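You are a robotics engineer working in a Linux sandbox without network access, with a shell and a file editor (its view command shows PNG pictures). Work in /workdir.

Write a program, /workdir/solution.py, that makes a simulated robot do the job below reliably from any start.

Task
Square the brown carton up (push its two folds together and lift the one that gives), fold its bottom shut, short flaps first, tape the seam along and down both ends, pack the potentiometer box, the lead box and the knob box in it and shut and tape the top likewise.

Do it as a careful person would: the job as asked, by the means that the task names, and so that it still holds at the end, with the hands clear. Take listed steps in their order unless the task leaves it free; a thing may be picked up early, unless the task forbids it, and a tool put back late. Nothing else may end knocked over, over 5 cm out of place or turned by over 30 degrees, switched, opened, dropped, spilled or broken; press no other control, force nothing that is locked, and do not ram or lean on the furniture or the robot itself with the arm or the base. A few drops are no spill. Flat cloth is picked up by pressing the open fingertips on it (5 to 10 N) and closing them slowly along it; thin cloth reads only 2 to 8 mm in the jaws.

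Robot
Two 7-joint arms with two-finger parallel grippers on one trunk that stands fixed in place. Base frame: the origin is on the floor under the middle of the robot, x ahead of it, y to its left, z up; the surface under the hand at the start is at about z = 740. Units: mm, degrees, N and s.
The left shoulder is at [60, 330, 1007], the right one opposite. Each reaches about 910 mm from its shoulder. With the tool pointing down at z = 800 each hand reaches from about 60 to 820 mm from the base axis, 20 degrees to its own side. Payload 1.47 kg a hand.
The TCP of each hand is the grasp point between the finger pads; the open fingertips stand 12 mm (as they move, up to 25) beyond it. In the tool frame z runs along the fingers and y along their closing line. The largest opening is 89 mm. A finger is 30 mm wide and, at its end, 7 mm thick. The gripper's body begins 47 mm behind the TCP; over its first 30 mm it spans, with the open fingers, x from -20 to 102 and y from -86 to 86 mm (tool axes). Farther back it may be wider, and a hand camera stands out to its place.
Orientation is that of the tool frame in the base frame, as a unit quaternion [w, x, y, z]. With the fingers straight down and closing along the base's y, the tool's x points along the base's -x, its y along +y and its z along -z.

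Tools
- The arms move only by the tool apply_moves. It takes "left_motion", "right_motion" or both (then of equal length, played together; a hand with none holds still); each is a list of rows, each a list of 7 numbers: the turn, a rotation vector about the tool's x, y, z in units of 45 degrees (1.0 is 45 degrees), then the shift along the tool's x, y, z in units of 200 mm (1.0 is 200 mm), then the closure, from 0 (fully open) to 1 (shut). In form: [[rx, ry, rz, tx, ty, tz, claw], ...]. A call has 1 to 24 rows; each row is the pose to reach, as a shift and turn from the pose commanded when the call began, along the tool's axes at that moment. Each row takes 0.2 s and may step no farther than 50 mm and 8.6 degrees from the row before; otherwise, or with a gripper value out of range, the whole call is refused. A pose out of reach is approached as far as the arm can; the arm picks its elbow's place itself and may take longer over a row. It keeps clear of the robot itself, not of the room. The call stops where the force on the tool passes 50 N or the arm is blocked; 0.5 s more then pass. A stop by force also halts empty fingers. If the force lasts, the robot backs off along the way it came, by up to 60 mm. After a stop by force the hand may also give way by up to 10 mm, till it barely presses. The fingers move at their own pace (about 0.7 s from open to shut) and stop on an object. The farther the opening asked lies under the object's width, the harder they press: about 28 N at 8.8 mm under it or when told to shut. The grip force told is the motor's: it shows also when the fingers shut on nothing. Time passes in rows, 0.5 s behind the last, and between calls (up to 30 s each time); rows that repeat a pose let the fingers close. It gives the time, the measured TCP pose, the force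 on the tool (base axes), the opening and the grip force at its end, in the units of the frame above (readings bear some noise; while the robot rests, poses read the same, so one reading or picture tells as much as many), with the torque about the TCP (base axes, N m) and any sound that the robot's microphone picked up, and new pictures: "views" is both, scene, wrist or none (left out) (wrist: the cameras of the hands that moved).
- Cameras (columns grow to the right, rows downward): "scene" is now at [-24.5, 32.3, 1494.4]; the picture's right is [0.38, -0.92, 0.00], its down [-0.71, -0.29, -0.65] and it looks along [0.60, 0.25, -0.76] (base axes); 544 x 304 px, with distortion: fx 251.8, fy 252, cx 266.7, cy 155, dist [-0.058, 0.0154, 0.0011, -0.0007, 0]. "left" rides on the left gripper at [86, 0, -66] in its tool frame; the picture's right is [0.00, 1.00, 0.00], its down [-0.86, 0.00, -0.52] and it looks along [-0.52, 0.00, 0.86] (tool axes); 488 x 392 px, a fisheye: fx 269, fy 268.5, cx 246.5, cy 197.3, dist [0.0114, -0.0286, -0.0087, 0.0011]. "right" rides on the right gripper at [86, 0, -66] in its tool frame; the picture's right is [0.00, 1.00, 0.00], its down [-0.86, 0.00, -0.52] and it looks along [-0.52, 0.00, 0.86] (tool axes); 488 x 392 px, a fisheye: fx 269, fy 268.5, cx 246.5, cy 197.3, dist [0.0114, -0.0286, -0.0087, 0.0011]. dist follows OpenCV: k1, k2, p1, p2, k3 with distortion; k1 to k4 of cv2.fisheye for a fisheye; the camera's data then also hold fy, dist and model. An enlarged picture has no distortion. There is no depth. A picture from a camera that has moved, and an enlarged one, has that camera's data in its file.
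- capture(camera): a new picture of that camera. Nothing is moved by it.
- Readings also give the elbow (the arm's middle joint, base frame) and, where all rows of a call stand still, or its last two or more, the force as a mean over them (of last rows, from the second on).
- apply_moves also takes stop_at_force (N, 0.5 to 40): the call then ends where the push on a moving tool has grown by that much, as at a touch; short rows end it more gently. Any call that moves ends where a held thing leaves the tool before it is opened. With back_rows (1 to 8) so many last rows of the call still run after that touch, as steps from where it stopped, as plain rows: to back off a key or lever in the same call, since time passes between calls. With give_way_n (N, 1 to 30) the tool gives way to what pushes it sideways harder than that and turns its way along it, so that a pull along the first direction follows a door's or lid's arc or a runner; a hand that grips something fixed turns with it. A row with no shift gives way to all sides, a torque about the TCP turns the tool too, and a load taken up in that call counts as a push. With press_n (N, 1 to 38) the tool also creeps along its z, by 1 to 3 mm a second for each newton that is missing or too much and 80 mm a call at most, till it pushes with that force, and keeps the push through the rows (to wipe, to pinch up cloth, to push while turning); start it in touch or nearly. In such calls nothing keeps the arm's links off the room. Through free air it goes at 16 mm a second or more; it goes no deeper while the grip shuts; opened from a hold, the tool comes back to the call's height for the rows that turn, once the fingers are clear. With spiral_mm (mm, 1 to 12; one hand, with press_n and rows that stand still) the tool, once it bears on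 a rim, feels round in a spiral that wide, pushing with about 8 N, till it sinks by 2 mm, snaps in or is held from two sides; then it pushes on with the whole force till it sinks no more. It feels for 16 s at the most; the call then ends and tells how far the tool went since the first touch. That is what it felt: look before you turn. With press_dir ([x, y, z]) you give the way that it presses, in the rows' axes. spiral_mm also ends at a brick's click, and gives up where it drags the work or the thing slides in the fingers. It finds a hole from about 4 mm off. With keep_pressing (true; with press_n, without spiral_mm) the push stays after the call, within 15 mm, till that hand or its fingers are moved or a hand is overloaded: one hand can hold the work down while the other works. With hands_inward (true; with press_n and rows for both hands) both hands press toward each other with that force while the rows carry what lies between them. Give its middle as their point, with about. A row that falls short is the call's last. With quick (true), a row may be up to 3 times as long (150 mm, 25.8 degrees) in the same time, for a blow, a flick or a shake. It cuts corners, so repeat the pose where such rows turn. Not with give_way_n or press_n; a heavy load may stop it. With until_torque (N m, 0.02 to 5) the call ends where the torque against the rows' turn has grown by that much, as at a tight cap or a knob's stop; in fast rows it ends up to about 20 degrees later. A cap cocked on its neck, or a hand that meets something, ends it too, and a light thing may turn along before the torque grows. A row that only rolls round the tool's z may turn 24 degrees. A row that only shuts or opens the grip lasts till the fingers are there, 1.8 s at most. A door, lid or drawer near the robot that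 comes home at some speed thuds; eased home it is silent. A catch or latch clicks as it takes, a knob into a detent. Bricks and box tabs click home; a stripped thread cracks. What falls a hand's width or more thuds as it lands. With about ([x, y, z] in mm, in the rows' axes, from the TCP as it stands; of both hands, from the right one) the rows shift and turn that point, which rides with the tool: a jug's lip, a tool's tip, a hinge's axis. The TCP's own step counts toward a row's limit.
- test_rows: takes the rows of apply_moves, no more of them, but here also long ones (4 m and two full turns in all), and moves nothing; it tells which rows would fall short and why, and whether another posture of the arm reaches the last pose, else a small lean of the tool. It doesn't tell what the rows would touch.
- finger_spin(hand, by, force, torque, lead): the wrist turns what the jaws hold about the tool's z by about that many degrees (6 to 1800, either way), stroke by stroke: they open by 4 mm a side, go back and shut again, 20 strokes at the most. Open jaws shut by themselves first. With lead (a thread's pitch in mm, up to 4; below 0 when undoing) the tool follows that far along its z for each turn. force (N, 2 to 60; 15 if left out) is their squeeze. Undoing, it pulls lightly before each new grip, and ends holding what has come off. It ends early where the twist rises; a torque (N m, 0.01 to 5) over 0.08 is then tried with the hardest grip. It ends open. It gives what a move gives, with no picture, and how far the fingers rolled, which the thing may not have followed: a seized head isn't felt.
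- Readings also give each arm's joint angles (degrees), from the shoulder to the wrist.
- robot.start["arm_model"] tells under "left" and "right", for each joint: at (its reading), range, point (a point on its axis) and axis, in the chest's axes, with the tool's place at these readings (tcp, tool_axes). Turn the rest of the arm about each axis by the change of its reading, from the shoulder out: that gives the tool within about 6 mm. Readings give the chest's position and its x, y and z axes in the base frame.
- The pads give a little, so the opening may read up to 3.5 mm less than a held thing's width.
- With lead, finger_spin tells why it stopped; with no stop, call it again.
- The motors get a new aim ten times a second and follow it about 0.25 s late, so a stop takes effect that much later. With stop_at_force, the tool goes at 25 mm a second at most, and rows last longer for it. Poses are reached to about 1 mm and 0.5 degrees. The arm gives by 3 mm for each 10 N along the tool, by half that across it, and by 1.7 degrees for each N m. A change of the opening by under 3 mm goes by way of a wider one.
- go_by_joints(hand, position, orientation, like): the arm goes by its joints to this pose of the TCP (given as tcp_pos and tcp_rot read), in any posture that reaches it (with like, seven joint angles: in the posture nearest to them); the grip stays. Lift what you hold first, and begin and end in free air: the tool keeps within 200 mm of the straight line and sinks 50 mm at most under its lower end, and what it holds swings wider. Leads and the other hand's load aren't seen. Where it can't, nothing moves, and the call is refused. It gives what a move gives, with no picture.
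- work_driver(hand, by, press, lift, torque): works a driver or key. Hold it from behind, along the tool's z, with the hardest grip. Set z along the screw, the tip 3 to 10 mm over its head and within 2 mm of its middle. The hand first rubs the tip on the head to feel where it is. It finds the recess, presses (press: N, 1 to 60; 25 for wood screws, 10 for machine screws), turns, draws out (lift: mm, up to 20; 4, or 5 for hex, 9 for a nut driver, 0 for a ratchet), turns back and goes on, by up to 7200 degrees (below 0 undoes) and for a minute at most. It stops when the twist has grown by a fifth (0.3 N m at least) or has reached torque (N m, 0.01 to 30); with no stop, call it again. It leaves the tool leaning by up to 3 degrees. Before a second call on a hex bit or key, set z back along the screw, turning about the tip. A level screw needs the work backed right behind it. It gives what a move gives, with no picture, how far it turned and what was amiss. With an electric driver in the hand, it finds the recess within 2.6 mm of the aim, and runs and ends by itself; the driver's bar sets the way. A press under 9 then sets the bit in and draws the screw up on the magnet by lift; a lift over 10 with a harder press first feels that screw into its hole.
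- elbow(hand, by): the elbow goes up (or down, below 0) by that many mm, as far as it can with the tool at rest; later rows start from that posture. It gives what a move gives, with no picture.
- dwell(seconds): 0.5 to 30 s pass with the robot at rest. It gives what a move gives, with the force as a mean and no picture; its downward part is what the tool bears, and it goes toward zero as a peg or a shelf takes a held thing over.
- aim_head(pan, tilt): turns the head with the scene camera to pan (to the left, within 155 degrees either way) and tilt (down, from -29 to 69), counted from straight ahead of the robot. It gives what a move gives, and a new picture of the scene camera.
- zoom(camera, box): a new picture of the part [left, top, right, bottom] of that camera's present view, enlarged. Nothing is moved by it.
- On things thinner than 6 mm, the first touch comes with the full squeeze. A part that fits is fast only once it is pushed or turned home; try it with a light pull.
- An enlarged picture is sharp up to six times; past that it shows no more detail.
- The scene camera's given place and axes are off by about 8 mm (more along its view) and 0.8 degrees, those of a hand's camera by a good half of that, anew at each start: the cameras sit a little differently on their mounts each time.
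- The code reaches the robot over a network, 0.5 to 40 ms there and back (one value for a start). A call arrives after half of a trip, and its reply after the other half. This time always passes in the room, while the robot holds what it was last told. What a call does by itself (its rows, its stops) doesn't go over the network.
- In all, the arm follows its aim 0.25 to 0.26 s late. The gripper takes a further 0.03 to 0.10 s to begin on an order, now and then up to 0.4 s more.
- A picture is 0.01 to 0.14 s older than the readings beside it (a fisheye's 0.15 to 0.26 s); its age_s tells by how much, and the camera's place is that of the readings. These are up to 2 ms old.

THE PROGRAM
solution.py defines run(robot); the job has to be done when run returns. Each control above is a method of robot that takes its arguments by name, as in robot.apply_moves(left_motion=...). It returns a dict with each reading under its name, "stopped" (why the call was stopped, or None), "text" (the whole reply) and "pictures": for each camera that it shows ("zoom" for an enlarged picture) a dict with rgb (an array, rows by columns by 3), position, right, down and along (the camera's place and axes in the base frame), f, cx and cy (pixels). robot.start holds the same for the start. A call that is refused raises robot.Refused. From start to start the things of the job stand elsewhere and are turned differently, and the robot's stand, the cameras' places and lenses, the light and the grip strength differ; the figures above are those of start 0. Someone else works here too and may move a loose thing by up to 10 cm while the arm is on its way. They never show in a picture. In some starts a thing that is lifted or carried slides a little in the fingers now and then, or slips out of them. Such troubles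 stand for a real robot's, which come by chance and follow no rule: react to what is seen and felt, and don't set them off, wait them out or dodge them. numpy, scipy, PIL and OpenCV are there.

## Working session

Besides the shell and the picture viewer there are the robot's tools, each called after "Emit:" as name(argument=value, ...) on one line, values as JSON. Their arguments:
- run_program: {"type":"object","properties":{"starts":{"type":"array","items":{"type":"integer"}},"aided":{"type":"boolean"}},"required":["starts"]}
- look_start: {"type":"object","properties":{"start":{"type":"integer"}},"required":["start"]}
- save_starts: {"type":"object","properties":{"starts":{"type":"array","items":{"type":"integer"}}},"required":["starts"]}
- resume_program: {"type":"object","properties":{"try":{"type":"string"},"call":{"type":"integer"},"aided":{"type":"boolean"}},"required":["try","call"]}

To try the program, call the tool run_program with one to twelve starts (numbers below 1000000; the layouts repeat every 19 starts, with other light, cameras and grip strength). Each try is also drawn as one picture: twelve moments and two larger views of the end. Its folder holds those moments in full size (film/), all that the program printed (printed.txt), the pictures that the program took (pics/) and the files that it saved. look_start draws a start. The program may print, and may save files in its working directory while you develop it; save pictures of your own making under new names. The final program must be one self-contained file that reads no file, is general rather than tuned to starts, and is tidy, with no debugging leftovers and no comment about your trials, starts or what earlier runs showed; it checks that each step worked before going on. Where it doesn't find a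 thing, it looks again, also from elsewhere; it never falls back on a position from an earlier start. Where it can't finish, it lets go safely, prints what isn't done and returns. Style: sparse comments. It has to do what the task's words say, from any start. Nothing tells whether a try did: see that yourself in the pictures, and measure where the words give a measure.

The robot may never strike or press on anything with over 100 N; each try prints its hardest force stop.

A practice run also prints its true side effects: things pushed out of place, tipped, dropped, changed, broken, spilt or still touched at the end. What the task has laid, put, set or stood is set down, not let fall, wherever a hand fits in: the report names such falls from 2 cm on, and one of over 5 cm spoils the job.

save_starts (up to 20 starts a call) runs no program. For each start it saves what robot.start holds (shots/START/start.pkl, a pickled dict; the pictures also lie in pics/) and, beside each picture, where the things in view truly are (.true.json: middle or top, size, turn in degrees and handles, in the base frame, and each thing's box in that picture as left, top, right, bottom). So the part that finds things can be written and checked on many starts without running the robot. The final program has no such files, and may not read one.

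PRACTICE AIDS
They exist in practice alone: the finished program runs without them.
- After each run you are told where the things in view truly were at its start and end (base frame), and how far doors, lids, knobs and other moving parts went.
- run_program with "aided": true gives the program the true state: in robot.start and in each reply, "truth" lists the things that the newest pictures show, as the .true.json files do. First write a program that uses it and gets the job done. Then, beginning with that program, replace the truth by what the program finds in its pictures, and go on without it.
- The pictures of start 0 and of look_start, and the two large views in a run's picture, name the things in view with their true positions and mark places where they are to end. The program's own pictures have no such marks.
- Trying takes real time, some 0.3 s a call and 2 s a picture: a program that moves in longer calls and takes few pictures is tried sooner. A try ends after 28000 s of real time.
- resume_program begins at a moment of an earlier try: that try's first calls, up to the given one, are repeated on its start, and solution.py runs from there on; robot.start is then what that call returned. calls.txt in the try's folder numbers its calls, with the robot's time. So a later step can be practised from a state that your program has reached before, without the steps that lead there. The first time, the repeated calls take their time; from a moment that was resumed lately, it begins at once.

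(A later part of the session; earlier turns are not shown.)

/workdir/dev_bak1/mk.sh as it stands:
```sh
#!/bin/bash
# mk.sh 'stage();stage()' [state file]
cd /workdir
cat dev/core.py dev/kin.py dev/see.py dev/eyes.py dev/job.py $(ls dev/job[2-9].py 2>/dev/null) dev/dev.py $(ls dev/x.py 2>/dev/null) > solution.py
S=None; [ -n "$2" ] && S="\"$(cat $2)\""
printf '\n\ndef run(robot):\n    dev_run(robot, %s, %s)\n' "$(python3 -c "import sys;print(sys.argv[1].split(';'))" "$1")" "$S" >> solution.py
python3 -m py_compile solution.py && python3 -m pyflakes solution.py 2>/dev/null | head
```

View /tmp/m.png

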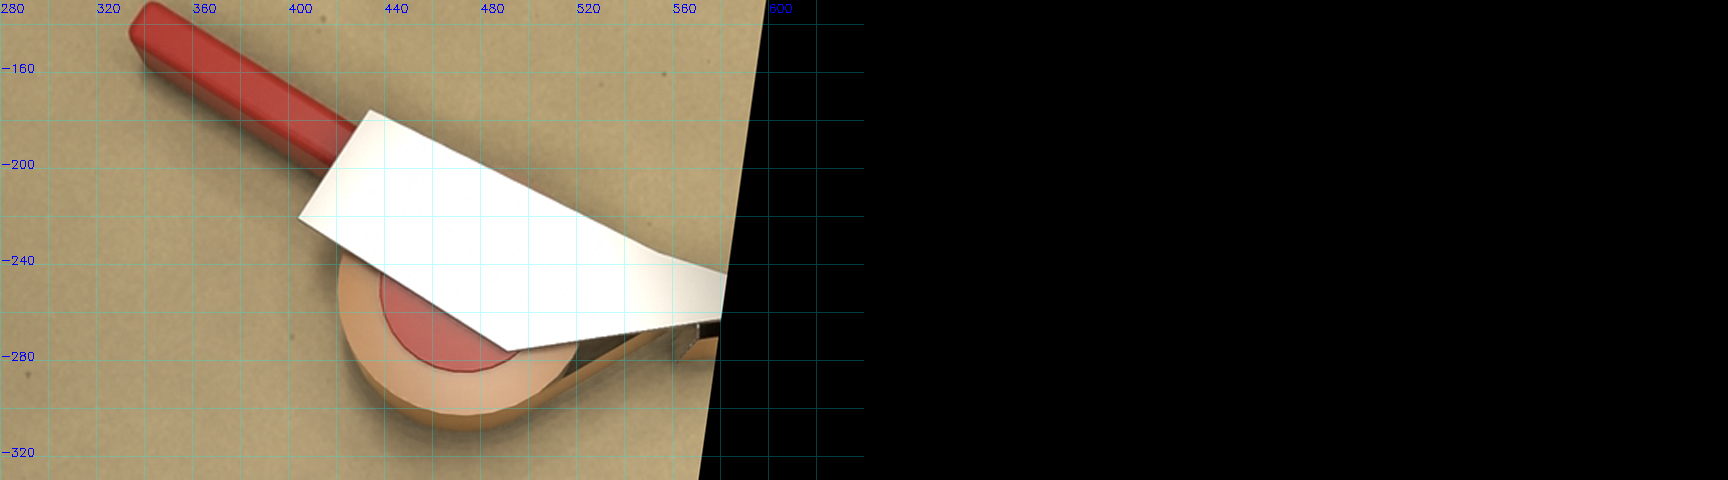

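```bash
cd /workdir; wc -l dev/*.py; cat dev/mk.sh
```

```text
  240 dev/core.py
   83 dev/dbg.py
  107 dev/dev.py
  122 dev/dry.py
   34 dev/e1.py
   17 dev/e2.py
   36 dev/e_flaps.py
    6 dev/ed.py
   50 dev/exp_square.py
  151 dev/eyes.py
  394 dev/job.py
  221 dev/job2.py
  111 dev/job3.py
   75 dev/kin.py
   16 dev/mont.py
   50 dev/off.py
   32 dev/plan.py
   85 dev/run.py
  180 dev/see.py
    9 dev/x.py
 2019 total
#!/bin/bash
# mk.sh 'stage();stage()' [state file]   ('all' = whole job)
cd /workdir
ST="$1"; [ "$ST" = all ] && ST='attempt(job.survey);attempt(job.square);stand_up();shut(168);seal();turn_over();fill();shut(112);seal()'
cat dev/core.py dev/kin.py dev/see.py dev/eyes.py dev/job.py dev/job2.py dev/job3.py dev/run.py dev/dev.py $(ls dev/x.py 2>/dev/null) > solution.py
S=None; [ -n "$2" ] && S="\"$(cat $2)\""
printf '\n\ndef run(robot):\n    dev_run(robot, %s, %s)\n' "$(python3 -c "import sys;print(sys.argv[1].split(';'))" "$ST")" "$S" >> solution.py
python3 -m py_compile solution.py && python3 -m pyflakes solution.py 2>/dev/null | grep -v "redefinition of unused 'run'" | head
```

```bash
cd /workdir; cat dev/core.py dev/kin.py
```

```text
import itertools
import math
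import re

import cv2
import numpy as np
from scipy.spatial.transform import Rotation as Rot

HANDS = ("left", "right")
X, Y, Z = np.eye(3)
SIDE = {"left": 1, "right": -1}
TABLE, HIGH, WALL = 740.0, 1080.0, 455.0


class Failed(Exception):
    pass


class Slipped(Failed):
    pass


class Refusal(Failed):
    pass


def unit(v):
    v = np.asarray(v, float)
    return v / np.linalg.norm(v)


def turn(axis, deg):
    return Rot.from_rotvec(unit(axis) * math.radians(deg)).as_matrix()


def tool(z, x):
    """Tool axes with the fingers along z and the camera's side towards x."""
    z = unit(z)
    x = unit(np.asarray(x, float) - z * np.dot(x, z))
    return np.column_stack([x, np.cross(z, x), z])


def from_quat(q):
    return Rot.from_quat([q[1], q[2], q[3], q[0]]).as_matrix()


def to_quat(R):
    q = Rot.from_matrix(R).as_quat()
    return [float(q[3]), float(q[0]), float(q[1]), float(q[2])]


def rotvec(R):
    return Rot.from_matrix(R).as_rotvec(degrees=True)


def wrapped(angle, period=360):
    return (angle + period / 2) % period - period / 2


def ramp(value, off, on):
    return np.clip((value - off) / (on - off), 0, 1)


class Arms:
    def __init__(self, robot):
        self.robot = robot
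        self.now = dict(robot.start)
        self.chain = {h: Chain(robot.start, h) for h in HANDS}
        self.cmd = {h: self.pose(h) for h in HANDS}
        self.claw = {h: closure(self.width(h)) for h in HANDS}
        self.trail, self.heard = [], ""

    def pose(self, h):
        return np.array(self.now[h + "_tcp_pos"], float), from_quat(self.now[h + "_tcp_rot"])

    def pos(self, h):
        return self.pose(h)[0]

    def width(self, h):
        return self.now[h + "_width"]

    def force(self, h):
        return np.array(self.now[h + "_wrist_force"], float)

    def joints(self, h):
        return np.array(self.now[h + "_joint angles"], float)

    def call(self, name, **kw):
        try:
            reply = getattr(self.robot, name)(**kw)
        except self.robot.Refused as why:
            raise Refusal(f"{name} was refused: {why}") from None
        self.now.update(reply)
        self.heard += " ".join(re.findall(r"heard: .*", reply["text"]))
        return reply

    def sync(self, *hands):
        """Later moves count from where the hands truly are, which takes out the arms' own errors."""
        for h in hands or HANDS:
            self.cmd[h] = self.pose(h)

    def jump(self, h, p, R, joints, splits=2):
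        try:
            why = self.call("go_by_joints", hand=h, position=p.tolist(), orientation=to_quat(R), like=[float(v) for v in joints])["stopped"]
        except Refusal:
            if not splits:
                raise
            middle = (self.joints(h) + joints) / 2
            self.jump(h, *self.chain[h].forward(middle)[:2], middle, splits - 1)
            return self.jump(h, p, R, joints, splits - 1)
        self.sync(h)
        self.forget(h)
        if why:
            raise stop(why)

    def jump_upright(self, h, p, R, first):
        self.jump(h, p, R, self.chain[h].posture(p, R, first)[0])

    def plan(self, h, path, wrist=80):
        """The cost of a path, and the posture at its start that suits it best."""
        return self.chain[h].plan(self.steps({h: path}, 30, 8, {h: (*path[0][:2], 0.0)})[h], wrist)

    def prepare(self, h, path, wrist=80):
        """Goes by joints to a path's start, with the elbow set for the rest of it."""
        cost, joints = self.plan(h, path, wrist)
        if cost > 600:
            raise Failed(f"the {h} hand can't reach its work")
        self.jump(h, *path[0][:2], joints)

    def steps(self, paths, mm, deg, last=None):
        """Cuts waypoints (position, axes, closure; None keeps) into rows that both hands share."""
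        last = last or {h: (*self.cmd[h], self.claw[h]) for h in paths}
        out = {h: [] for h in paths}
        for i in range(max(len(p) for p in paths.values())):
            goal, n = {}, 1
            for h, path in paths.items():
                w = tuple(path[i]) + (None,) * 3 if i < len(path) else (None,) * 3
                goal[h] = tuple(last[h][k] if w[k] is None else w[k] for k in range(3))
                far = np.linalg.norm(goal[h][0] - last[h][0]) / mm
                wide = np.linalg.norm(rotvec(last[h][1].T @ goal[h][1])) / deg
                n = max(n, math.ceil(max(far, wide) - 1e-6))
            for h in paths:
                (p0, R0, _), (p1, R1, c) = last[h], goal[h]
                v = rotvec(R0.T @ R1)
                for k in range(1, n + 1):
                    R = R0 @ Rot.from_rotvec(v * k / n, degrees=True).as_matrix()
                    out[h].append((p0 + (p1 - p0) * k / n, R, c))
                last[h] = goal[h]
        return out

    def rows(self, h, poses):
        p0, R0 = self.cmd[h]
        return [[*map(float, rotvec(R0.T @ R) / 45), *map(float, R0.T @ (p - p0) / 200), float(np.clip(c, 0, 1))]
                for p, R, c in poses]

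    def play(self, mm=45.0, deg=8.0, frame=None, holding=False, **kw):
        """Plays waypoints, given in frame (origin, axes), and tells why they were stopped, if they were."""
        paths = {h: kw.pop(h) for h in HANDS if h in kw}
        if frame is not None:
            paths = {h: [framed(frame, w) for w in path] for h, path in paths.items()}
        poses = self.steps(paths, mm, deg)
        total, i, freed = len(next(iter(poses.values()))), 0, 0
        while i < total:
            size = math.ceil((total - i) / math.ceil((total - i) / 22))
            reply = self.call("apply_moves", **{h + "_motion": self.rows(h, poses[h][i:i + size]) for h in poses}, **kw)
            why, short = reply["stopped"], re.search(r".*out of reach.*", reply["text"])
            row = re.search(r"row (\d+)", why or "")
            done = int(row.group(1)) - 1 if row else 0 if why else size
            self.trail += [{h: (*self.cmd[h], self.claw[h]) for h in poses}] + [{h: poses[h][k] for h in poses} for k in range(i, i + done - 1)]
            for h in poses:
                p, R, self.claw[h] = poses[h][i + size - 1]
                self.cmd[h] = self.pose(h) if why or short or "press_n" in kw else (p, R)
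            if short:
                raise Failed(short.group(0))
            # a finger that comes free of what it pushed is reported like a lost load
            if why and "held thing" in why and not holding and freed < 8:
                i, freed = i + (done if row else size - 1), freed + 1
                rest = self.steps({h: poses[h][i:] for h in poses}, max(mm, 20), deg)
                poses, total, i = rest, len(next(iter(rest.values()))), 0
            elif why:
                return why
            else:
                i += size
        return None

    def move(self, **kw):
        why = self.play(**kw)
        if why:
            raise stop(why)

    def hover(self, **kw):
        self.move(**kw)
        self.sync(*[h for h in HANDS if h in kw])

    def shift(self, by, *hands, **kw):
        self.move(**{h: [(self.cmd[h][0] + by,)] for h in hands}, **kw)

    def back_out(self, *hands):
        """Takes the hands back the way they came since they were last in the clear."""
        rows = [{h: row[h] for h in hands if h in row} for row in self.trail[::-1]]
        try:
            for moving, group in itertools.groupby(filter(None, rows), tuple):
                group = list(group)
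                self.move(**{h: [row[h] for row in group] for h in moving})
        finally:
            self.forget(*hands)

    def forget(self, *hands):
        self.trail = [{h: w for h, w in row.items() if h not in hands} for row in self.trail if set(row) - set(hands)]


def stop(why):
    return (Slipped if "held thing" in why else Failed)(f"a move was stopped: {why}")


def framed(frame, waypoint):
    p, R, claw = (*waypoint, None, None)[:3]
    return frame[0] + frame[1] @ p, None if R is None else frame[1] @ R, claw


def overhead(waypoint):
    p, R = waypoint[:2]
    return np.array([np.clip(p[0], 380, 580), min(p[1], 330), max(p[2], HIGH)]), tool(-Z, R[:, 0])


def from_above(path):
    return [(overhead(path[0])[0], path[0][1]), *path, overhead(path[-1])]


def frame_at(pose, height=0.0):
    return np.array([pose[0], pose[1], TABLE + height]), turn(Z, pose[2])


def tip(width):
    """How far the fingertips stand beyond the TCP at this opening."""
    return math.sqrt(3600 - (width / 2 - 6) ** 2) - 34.3


def closure(width):
    return 1 - width / 89


class Chain:
    """One arm's kinematics in the base frame."""

    def __init__(self, start, h):
        m = start["arm_model"][h]
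        o, C = np.array(start["chest position"], float), np.array(start["chest axes"], float).T
        self.side = SIDE[h]
        self.at = np.array(m["at"], float)
        self.lo, self.hi = np.array(m["range"], float).T
        self.point = np.array(m["point"]) @ C.T + o
        self.axis = np.array([unit(C @ a) for a in np.array(m["axis"], float)])
        self.tcp = C @ np.array(m["tcp"]) + o
        self.axes = Rot.from_matrix(C @ np.array(m["tool_axes"]).T).as_matrix()

    def forward(self, q):
        R, t = np.eye(3), np.zeros(3)
        points, axes = [], []
        turns = Rot.from_rotvec(self.axis * np.radians(q - self.at)[:, None]).as_matrix()
        for p, a, Q in zip(self.point, self.axis, turns):
            points.append(R @ p + t)
            axes.append(R @ a)
            t = R @ (p - Q @ p) + t
            R = R @ Q
        return R @ self.tcp + t, R @ self.axes, np.array(points), np.array(axes)

    def inverse(self, p, R, q, rounds=40, free=np.ones(7)):
        """The least change of the free joints that reaches the pose, and by how much it misses."""
        q = np.array(q, float)
        for left in range(rounds, -1, -1):
            p1, R1, points, axes = self.forward(q)
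            e = np.r_[(p - p1) / 300, np.radians(rotvec(R @ R1.T))]
            if np.linalg.norm(e) < 2e-3 or not left:
                break
            J = np.r_[np.cross(axes, p1 - points).T / 300, axes.T] * free
            dq = np.degrees(J.T @ np.linalg.solve(J @ J.T + 3e-4 * np.eye(6), e))
            q = np.clip(q + dq * min(1, 15 / (np.abs(dq).max() + 1e-9)), self.lo + 1, self.hi - 1)
        return q, 300 * np.linalg.norm(e)

    def posture(self, p, R, first, wrist=80, second=None):
        """The posture for a pose with the first joint (or else the second) at that angle and the wrist bent that way, and its miss."""
        out = p - self.point[0]
        bearing = math.degrees(math.atan2(-self.side * out[1], out[0]))
        roll = wrapped(math.degrees(math.atan2(self.side * R[1, 0], R[0, 0])) + bearing)
        seed = [first, second or 20, bearing - first, 140 - wrist / 3, 0, wrist, roll]
        return self.inverse(p, R, seed, free=np.arange(7) != (1 if second else 0))

    def strain(self, q, wall):
        """How near a posture is to the joints' ends, to a straight wrist, to the mast and to the wall on the left."""
        _, _, points, axes = self.forward(q)
        elbow, wrist = points[3], points[4]
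        leftmost = max(elbow[1] + 100 * abs(axes[3, 1]) + 55, wrist[1] + 80)
        mast = min(np.hypot(*(elbow + (wrist - elbow) * t)[:2]) for t in (0, 0.3, 0.6, 1))
        return (4 * max(leftmost - wall, 0) + 2 * max(150 - mast, 0) + 6 * max(q[3] - 162, 0) + 0.25 * max(1230 - elbow[2], 0) + 0.3 * max(230 - self.side * elbow[1], 0)
                + 4 * max(12 - np.minimum(q - self.lo, self.hi - q).min(), 0) + max(25 - abs(q[5]), 0) + 6 * max(16 - q[1], 0) * (self.side > 0))

    def plan(self, poses, wrist=80):
        """The cost and the posture for the first pose from which the arm follows the others best."""
        wall = max(WALL, max(p[1] for p, *_ in poses) + 75)
        best = np.inf, None
        for first, second in [(a, None) for a in range(20 if self.side > 0 else -40, 161, 10)] + [(120, a) for a in range(15, 66, 5)]:
            start, miss = self.posture(*poses[0][:2], first, wrist, second)
            if miss > 2 or self.side > 0 and start[1] < 3:
                continue
            q, worst, travel = start, 0.0, 0.0
            for p, R, _ in poses:
                new, miss = self.inverse(p, R, q, 4)
                worst = max(worst, self.strain(new, wall) + 20 * miss + 2 * max(np.abs(new - q).max() - 20, 0))
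                travel, q = travel + 0.03 * np.linalg.norm(new - q), new
                if worst + travel > best[0]:
                    break
            else:
                best = worst + travel, start
        return best
```

```bash
cd /workdir; cat dev/see.py dev/eyes.py
```

```text
def project(pic, points):
    c = (np.atleast_2d(points) - pic["position"]) @ np.array([pic["right"], pic["down"], pic["along"]]).T
    if pic.get("model") == "fisheye":
        r = np.hypot(c[:, 0], c[:, 1]) + 1e-9
        t = np.minimum(np.arctan2(r, c[:, 2]), 1.3)
        xy = c[:, :2] * (t * np.polyval([*pic["dist"][::-1], 1], t * t) / r)[:, None]
    else:
        xy = c[:, :2] / np.maximum(c[:, 2:], 1)
        if "dist" in pic:
            r2 = np.minimum((xy * xy).sum(1), 3)
            xy = xy * np.polyval([pic["dist"][1], pic["dist"][0], 1], r2)[:, None]
    return xy * [pic["f"], pic.get("fy", pic["f"])] + [pic["cx"], pic["cy"]]


def remount(pic, error):
    """The picture's camera, turned (degrees) and shifted (mm) in its own axes."""
    axes = np.array([pic["right"], pic["down"], pic["along"]]).T
    right, down, along = (axes @ Rot.from_rotvec(error[:3], degrees=True).as_matrix()).T
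    return {**pic, "position": pic["position"] + axes @ error[3:], "right": right, "down": down, "along": along}


def sample(image, uv):
    uv = uv.astype(np.float32)
    return cv2.remap(image, uv[..., 0], uv[..., 1], cv2.INTER_LINEAR)


def inside(pic, uv, margin=1):
    return ((uv > margin) & (uv < np.array(pic["rgb"].shape[1::-1]) - 1 - margin)).all(-1)


def lattice(xs, ys, z):
    return np.stack(np.meshgrid(xs, ys, [z], indexing="ij"), -1)[:, :, 0].astype(float)


def plan_view(pic, image, grid):
    return sample(image, project(pic, grid.reshape(-1, 3)).reshape(*grid.shape[:2], 2))


def chroma(rgb):
    r, g, b = np.moveaxis(np.log(cv2.GaussianBlur(rgb.astype(np.float32), (0, 0), 0.7) + 4), 2, 0)
    return np.dstack([r - g, g - b, np.maximum(np.maximum(r, g), b)])


def colour(pic, name):
    """How much each pixel is of that colour, judged against the table's."""
    a, b, light = np.moveaxis(pic["tint"], 2, 0)
    lit = ramp(light, -2.1, -1.6)
    if name == "dark":
        return ramp(light, -0.35, -1.15) * ramp(np.maximum(abs(a + 0.07), abs(b + 0.17)), 0.5, 0.3)
    if name == "blue":
        return ramp(a + b, -0.7, -1.0) * lit
    if name == "yellow":
        return ramp(b - 2 * a, 0.2, 0.5) * ramp(b, 0.3, 0.5) * lit
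    if name == "red":
        return ramp(a - b, 0.25, 0.6) * lit
    if name == "orange":
        return ramp(a, 0.14, 0.24) * ramp(b, 0.2, 0.36) * ramp(b - 2 * a, 0.45, 0.25) * ramp(a - b, 0.4, 0.2) * lit
    if name == "gun":
        return np.maximum(colour(pic, "red"), colour(pic, "orange"))
    return ramp(a, 0.025, 0.1) * ramp(a - b, 0.45, 0.25) * ramp(b - 2 * a, 0.35, 0.15) * lit * (1 - colour(pic, "orange"))


def outline(shapes):
    """Points round a union of convex shapes: their two corners, the share between these, the normal."""
    corners, first = np.vstack(shapes), np.cumsum([0] + [len(s) for s in shapes])
    rings = [k + cv2.convexHull(s.astype(np.float32), returnPoints=False)[:, 0] for k, s in zip(first, shapes)]
    i, j = np.concatenate(rings), np.concatenate([np.roll(r, -1) for r in rings])
    d = corners[j] - corners[i]
    length = np.linalg.norm(d, axis=1) + 1e-9
    normal = d[:, ::-1] * [1, -1] / length[:, None]
    count = np.clip(length / 4, 1, 150).astype(int)
    e = np.repeat(np.arange(len(i)), count)
    t = np.concatenate([(np.arange(n) + 0.5) / n for n in count])[:, None]
    beyond = (corners[i[e]] + t * d[e] + normal[e]) @ normal.T > (corners[i] * normal).sum(1)
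    ends = np.cumsum([0] + [len(r) for r in rings])
    free = np.all([beyond[:, a:b].any(1) for a, b in zip(ends, ends[1:])], 0)
    return i[e][free], j[e][free], t[free], normal[e][free]


def fit(masks, draw, expected, spread, reaches, start=None):
    """The values at which the shapes that draw gives for each mask lie on its edges, and the least share that does in any direction."""
    expected, spread = np.array(expected, float), np.array(spread, float)
    x = np.array(expected if start is None else start, float)
    for reach in reaches:
        drawn = [draw(x + d) for d in np.vstack([0 * spread, np.diag(spread) / 100])]
        half = max(4, int(reach * 0.6))
        s = np.arange(-2 * reach - half, 2 * reach + half + 1) / 2
        slopes, misses, steps, normals = [], [], [], []
        for k, mask in enumerate(masks):
            i, j, t, n = outline(drawn[0][k])
            points = [(1 - t) * c[i] + t * c[j] for c in (np.vstack(d[k]) for d in drawn)]
            seen = inside({"rgb": mask}, points[0], 4)
            if not seen.any():
                continue
            profile = sample(mask, np.clip(points[0][:, None] + n[:, None] * s[:, None], 0, np.array(mask.shape[::-1]) - 1))
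            kernel = np.r_[np.ones(half), 0, -np.ones(half)] / half
            step = np.lib.stride_tricks.sliding_window_view(profile, len(kernel), 1) @ kernel
            best = (step * (1 - 0.3 * (s[half:-half] / reach) ** 2)).argmax(1)
            slopes.append(np.stack([((p - points[0]) * n).sum(1) * 100 for p in points[1:]], 1)[seen])
            normals.append(n[seen])
            misses.append(s[half:-half][best][seen])
            steps.append(step[np.arange(len(best)), best][seen])
        if not slopes:
            return x, 0.0
        J, miss, strength = np.vstack(slopes), np.concatenate(misses), ramp(np.concatenate(steps), 0.2, 0.6)
        change = np.zeros(len(x))
        for _ in range(5):
            w = 0.2 * strength / (1 + ((miss - J @ change) / (0.25 * reach)) ** 2) ** 2
            change = np.linalg.solve(J.T * w @ J + np.eye(len(x)), J.T * w @ miss - (x - expected) / spread)
        x += change * spread
    held = strength * (abs(miss - J @ change) < 2.5)
    facing = (np.vstack(normals) @ drum(0, 0, 1, (0,))[:15, :2].T) ** 4
    return x, float((held @ facing / (facing.sum(0) + 3)).min())


def block(x, y, z):
    return np.array([[a, b, c] for a in x for b in y for c in z], float)


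def drum(x, y, radius, z):
    t = np.radians(np.arange(0, 360, 12))
    return np.array([[x + radius * math.cos(a), y + radius * math.sin(a), c] for a in t for c in z])


def finger_tips(p, R, width):
    return [block((-15, 15), (s * width / 2, s * (width / 2 + 7)), (tip(width) - 24, tip(width))) @ R.T + p for s in (1, -1)]


def placed(model, values, scale=1.0):
    return [scale * s @ turn(Z, values[2]).T + [values[0], values[1], TABLE] for s in model(*values[3:])]


def box_model(height):
    """A box that lies flat (40 high) or on its narrow side (52)."""
    return [block((-57, 57), (height / 2 - 45.5, 45.5 - height / 2), (0, height - 0.5))]


def gun_model():
    return [drum(35.5, 9, 53, (5, 54)), block((-152, -26), (-28, -6), (16, 42))]


def rise(angle):
    """Direction of a short wall of the lying carton, which rises from flat by angle."""
    return math.sin(math.radians(angle)) * Z - math.cos(math.radians(angle)) * Y


def flat_model():
    return [block((-49, 49), (-185, 185), (0, 10)), block((-125, 125), (-180, 180), (0, 10))]


def carton_plates(skew, upper=(0, 0, 0, 0), lower=(0, 0, 0, 0)):
    """The carton about its middle, its seam along x; the near, far, left and right flaps are folded in by these angles."""
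    across, plates = turn(Z, skew) @ Y, []
    walls = (-110 * X, across, 75, 47), (110 * X, -across, 75, 47), (75 * across, X, 110, 51), (-75 * across, -X, 110, 51)
    for (middle, along, half, hinge), *angles in zip(walls, upper, lower):
        out = np.cross(Z, along)
        plates.append(block((-half - 1, half + 1), (0, 3.5), (-hinge, hinge)) @ [along, out, Z] + middle)
        for s, a in zip((1, -1), np.radians(angles)):
            up = s * math.cos(a) * Z - math.sin(a) * out
            flap = block((3 - half, half - 3), (-1.75, 1.75), (0, 75.5)) @ [along, np.cross(up, along), up]
            plates.append(flap + middle + 1.75 * out + s * hinge * Z)
    return plates


def tube_model(angle):
    """The opened carton about the long wall that it lies on; angle is that of its short walls."""
    return [p @ [Y, Z, X] + 75 * rise(angle) + 3.5 * Z for p in carton_plates(90 - angle)]


def standing_model(middle):
    """The carton with its walls' middle at that height, by its skew and its upper flaps' angles."""
    lower = [0 if middle > 100 else 90] * 4
    return lambda skew, *upper: [p + middle * Z for p in carton_plates(skew, upper, lower)]


def lying_model():
    """The carton on a short wall, its open end towards the robot."""
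    return [p @ [Z, Y, -X] + 113.5 * Z for p in carton_plates(0, lower=[90] * 4)]


REACHES = (24, 16, 10, 6, 4, 3, 3)
SURE = {"brown": 0.45, "gun": 0.45, "red": 0.6, "blue": 0.55, "yellow": 0.55}
BOXES = {"potentiometer box": "blue", "lead box": "red", "knob box": "yellow"}


class Eyes:
    def __init__(self, arms):
        self.arms = arms
        self.error = {camera: np.zeros(6) for camera in ("scene", *HANDS)}
        self.table, self.whole = {}, {}

    def prepare(self, camera, pic):
        tint = chroma(pic["rgb"])
        if camera not in self.table:
            ys = {"scene": np.r_[-480:-240:10, 240:480:10], "left": np.r_[230:520:10], "right": np.r_[-480:-230:10]}
            patch = plan_view(pic, tint, lattice(np.r_[420:690:10], ys[camera], TABLE))
            self.table[camera] = np.median(patch.reshape(-1, 3), 0)
        return {**remount(pic, self.error[camera]), "tint": tint - self.table[camera]}

    def look(self, camera="scene"):
        self.whole[camera] = self.prepare(camera, self.arms.call("capture", camera=camera)["pictures"][camera])
        return self.whole[camera]

    def close_up(self, solids, margin, camera="scene"):
        """An enlarged picture that holds the solids, with about margin (mm) round them."""
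        whole = self.whole[camera] if camera == "scene" else self.look(camera)
        points = np.vstack(solids)
        uv = project(whole, np.vstack([points + margin * d for d in (X, Y, -X, -Y)]))
        size = np.array(whole["rgb"].shape[1::-1])
        half = size * np.clip((np.ptp(uv, axis=0) / size).max(), 0.17, 0.98) / 2
        middle = np.clip((uv.min(0) + uv.max(0)) / 2, half, size - half)
        box = [int(v) for v in np.r_[middle - half, middle + half]]
        return self.prepare(camera, self.arms.call("zoom", camera=camera, box=box)["pictures"]["zoom"])

    def tips(self, h):
        return finger_tips(*self.arms.pose(h), self.arms.width(h))

    def calibrate(self, camera, views):
        """Finds how the camera sits on its mount from (picture, fingertips) pairs."""
        masks = [colour(pic, "dark") for pic, _ in views]
        start, spread = np.zeros(6), np.array([0.8, 0.8, 0.8, 8, 8, 12]) * (1 if camera == "scene" else 0.55)
        if camera == "scene":
            shift = np.median([best_shift(mask, [project(pic, s) for s in tips], 70) / pic["f"]
                               for mask, (pic, tips) in zip(masks, views)], 0)
            start[:2] = np.degrees([shift[1], -shift[0]])
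        error, share = fit(masks, lambda e: [[project(remount(pic, e), s) for s in tips] for pic, tips in views],
                           np.zeros(6), spread, (20, 14, 10, 6, 4, 3, 3), start)
        if share > 0.35:
            self.error[camera] = self.error[camera] + error
        return share > 0.35

    def match(self, pic, hue, model, guess, spread):
        """The fitted values and their share of edges; things may look a little larger or smaller than they are."""
        values, share = fit([colour(pic, hue)], lambda v: [[project(pic, s) for s in placed(model, v[:-1], v[-1])]],
                            np.r_[guess, 1], np.r_[spread, 0.01], REACHES)
        return values[:-1], share

    def measure(self, hue, model, guess, spread=(), camera="scene"):
        pic = self.close_up(placed(model, guess), 30, camera)
        return self.match(pic, hue, model, guess, np.r_[60, 60, 30, spread])

    def find(self, hue, model, guess, spread=(), turns=range(-40, 41, 10), known=True, cameras=("scene", *HANDS)):
        """The values (x, y, yaw and the model's own) of a thing on the table, or None."""
        guess = np.array(guess, float)
        for camera in cameras:
            if known and camera == cameras[0]:
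                values, share = self.measure(hue, model, guess, spread, camera)
                if share > SURE[hue] + 0.1:
                    return values
            for values in likely_places(self.look(camera), hue, model, guess, turns):
                start = values
                values, share = self.measure(hue, model, start, spread, camera)
                if share > 0.15 and np.abs(values - start)[:2].max() > 12:
                    values, share = self.measure(hue, model, values, spread, camera)
                if share > SURE[hue]:
                    return values
        return None


def likely_places(pic, hue, model, guess, turns):
    """The three places on the table where the colour fills the model's outline best."""
    eye, level = pic["position"], TABLE + np.mean([s[:, 2].mean() for s in model(*guess[3:])])
    grid = lattice(np.r_[150:960:5], np.r_[-650:700:5], level)
    plan = plan_view(pic, colour(pic, hue), grid)
    scores = []
    for t in turns:
        inner = np.zeros((121, 121), np.uint8)
        for s in placed(model, np.r_[guess[:2], guess[2] + t, guess[3:]]):
            shadow = (eye + (s - eye) * (level - eye[2]) / np.minimum(s[:, 2:] - eye[2], -1))[:, :2] - guess[:2]
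            cv2.fillConvexPoly(inner, cv2.convexHull(np.round(shadow[:, ::-1] / 5 + 60).astype(np.int32)), 1)
        band = cv2.dilate(inner, np.ones((7, 7))) - inner
        scores.append(cv2.filter2D(plan, -1, inner / max(inner.sum(), 1) - band / max(band.sum(), 1), borderType=cv2.BORDER_CONSTANT))
    scores = np.array(scores)
    for _ in range(3):
        k, i, j = np.unravel_index(scores.argmax(), scores.shape)
        if scores[k, i, j] < 0.2:
            return
        yield np.r_[grid[i, j, :2], guess[2] + turns[k], guess[3:]]
        scores[:, max(i - 10, 0):i + 11, max(j - 10, 0):j + 11] = 0


def best_shift(mask, shapes, reach):
    """The shift in pixels that lays the shapes' outline best on the mask's edge."""
    i, j, t, n = outline(shapes)
    corners = np.vstack(shapes)
    points = ((1 - t) * corners[i] + t * corners[j])[::2]
    shifts = lattice(np.r_[-reach:reach:3], np.r_[-reach:reach:3], 0)[..., :2].reshape(-1, 1, 2)
    score = sum(side * sample(mask, points - 4 * side * n[::2] + shifts).mean(1) for side in (1, -1))
    return shifts[score.argmax(), 0]


class Room:
    """How far each place on the table is from anything but the carton."""

    def __init__(self, pic):
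        self.grid = lattice(np.r_[100:1000:4], np.r_[-640:640:4], TABLE)
        a, b, light = np.moveaxis(plan_view(pic, pic["tint"], self.grid), 2, 0)
        free = ((a > -0.06) & (a < 0.22) & (b > -0.085) & (b < 0.26) & (light > -1.3)).astype(np.uint8)
        free = cv2.morphologyEx(free, cv2.MORPH_CLOSE, np.ones((3, 3)))
        self.gap = 4 * (cv2.distanceTransform(free, cv2.DIST_L2, 5) - cv2.distanceTransform(1 - free, cv2.DIST_L2, 5))

    def crowding(self, points, poses, margin):
        """For each pose (x, y, yaw), how deep the points come within margin of other things."""
        c, s = np.cos(np.radians(poses[:, 2:])), np.sin(np.radians(poses[:, 2:]))
        x = poses[:, :1] + c * points[:, 0] - s * points[:, 1] - self.grid[0, 0, 0]
        y = poses[:, 1:2] + s * points[:, 0] + c * points[:, 1] - self.grid[0, 0, 1]
        return np.maximum(margin - sample(self.gap, np.dstack([y, x]) / 4).min(1), 0)

    def work_place(self):
        needs = np.vstack([patch(-135, 135, -140, 140), patch(135, 180, -40, 40)])
        poses = lattice(np.r_[490:526:5], np.r_[25:46:5], 0).reshape(-1, 3)
        cost = self.crowding(needs, poses, 5) * 4 + self.crowding(patch(-60, 60, -140, 140), poses, 55) * 0.7
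        return poses[(cost + np.hypot(poses[:, 0] - 515, poses[:, 1] - 35)).argmin(), :2]

    def squaring_pose(self, now, place):
        """Where to slide the flat carton so that the fingers fit in beside both of its folds."""
        card = patch(-127, 127, -183, 183)
        fingers = np.vstack([patch(-42, 42, 190, 226), patch(-42, 42, -226, -190)])
        slides = lattice(np.r_[-120:121:10], np.r_[-80:81:8], 0).reshape(-1, 3)
        poses = np.vstack([now + slides - [0, 0, now[2] * share] for share in (0, 0.25, 0.5, 0.75, 1)] + [now])
        swept = np.max([self.crowding(card, now + (poses - now) * t, 0) for t in (0.25, 0.5, 0.75)], 0)
        cost = (6 * self.crowding(fingers, poses, 8) + 2 * self.crowding(card, poses, 6) + 3 * swept
                + 0.3 * self.crowding(fingers, poses, 35) + np.maximum(abs(poses[:, 2]) - 10, 0) * 2
                + np.maximum(abs(poses[:, 0] - place[0] + 25) - 55, 0) + np.linalg.norm(poses - now, axis=1) * 0.08)
        return poses[cost.argmin()] if cost.min() < cost[-1] - 12 else now


def patch(x0, x1, y0, y1):
    return lattice(np.linspace(x0, x1, 2 + int(x1 - x0) // 16), np.linspace(y0, y1, 2 + int(y1 - y0) // 16), 0).reshape(-1, 3)
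```

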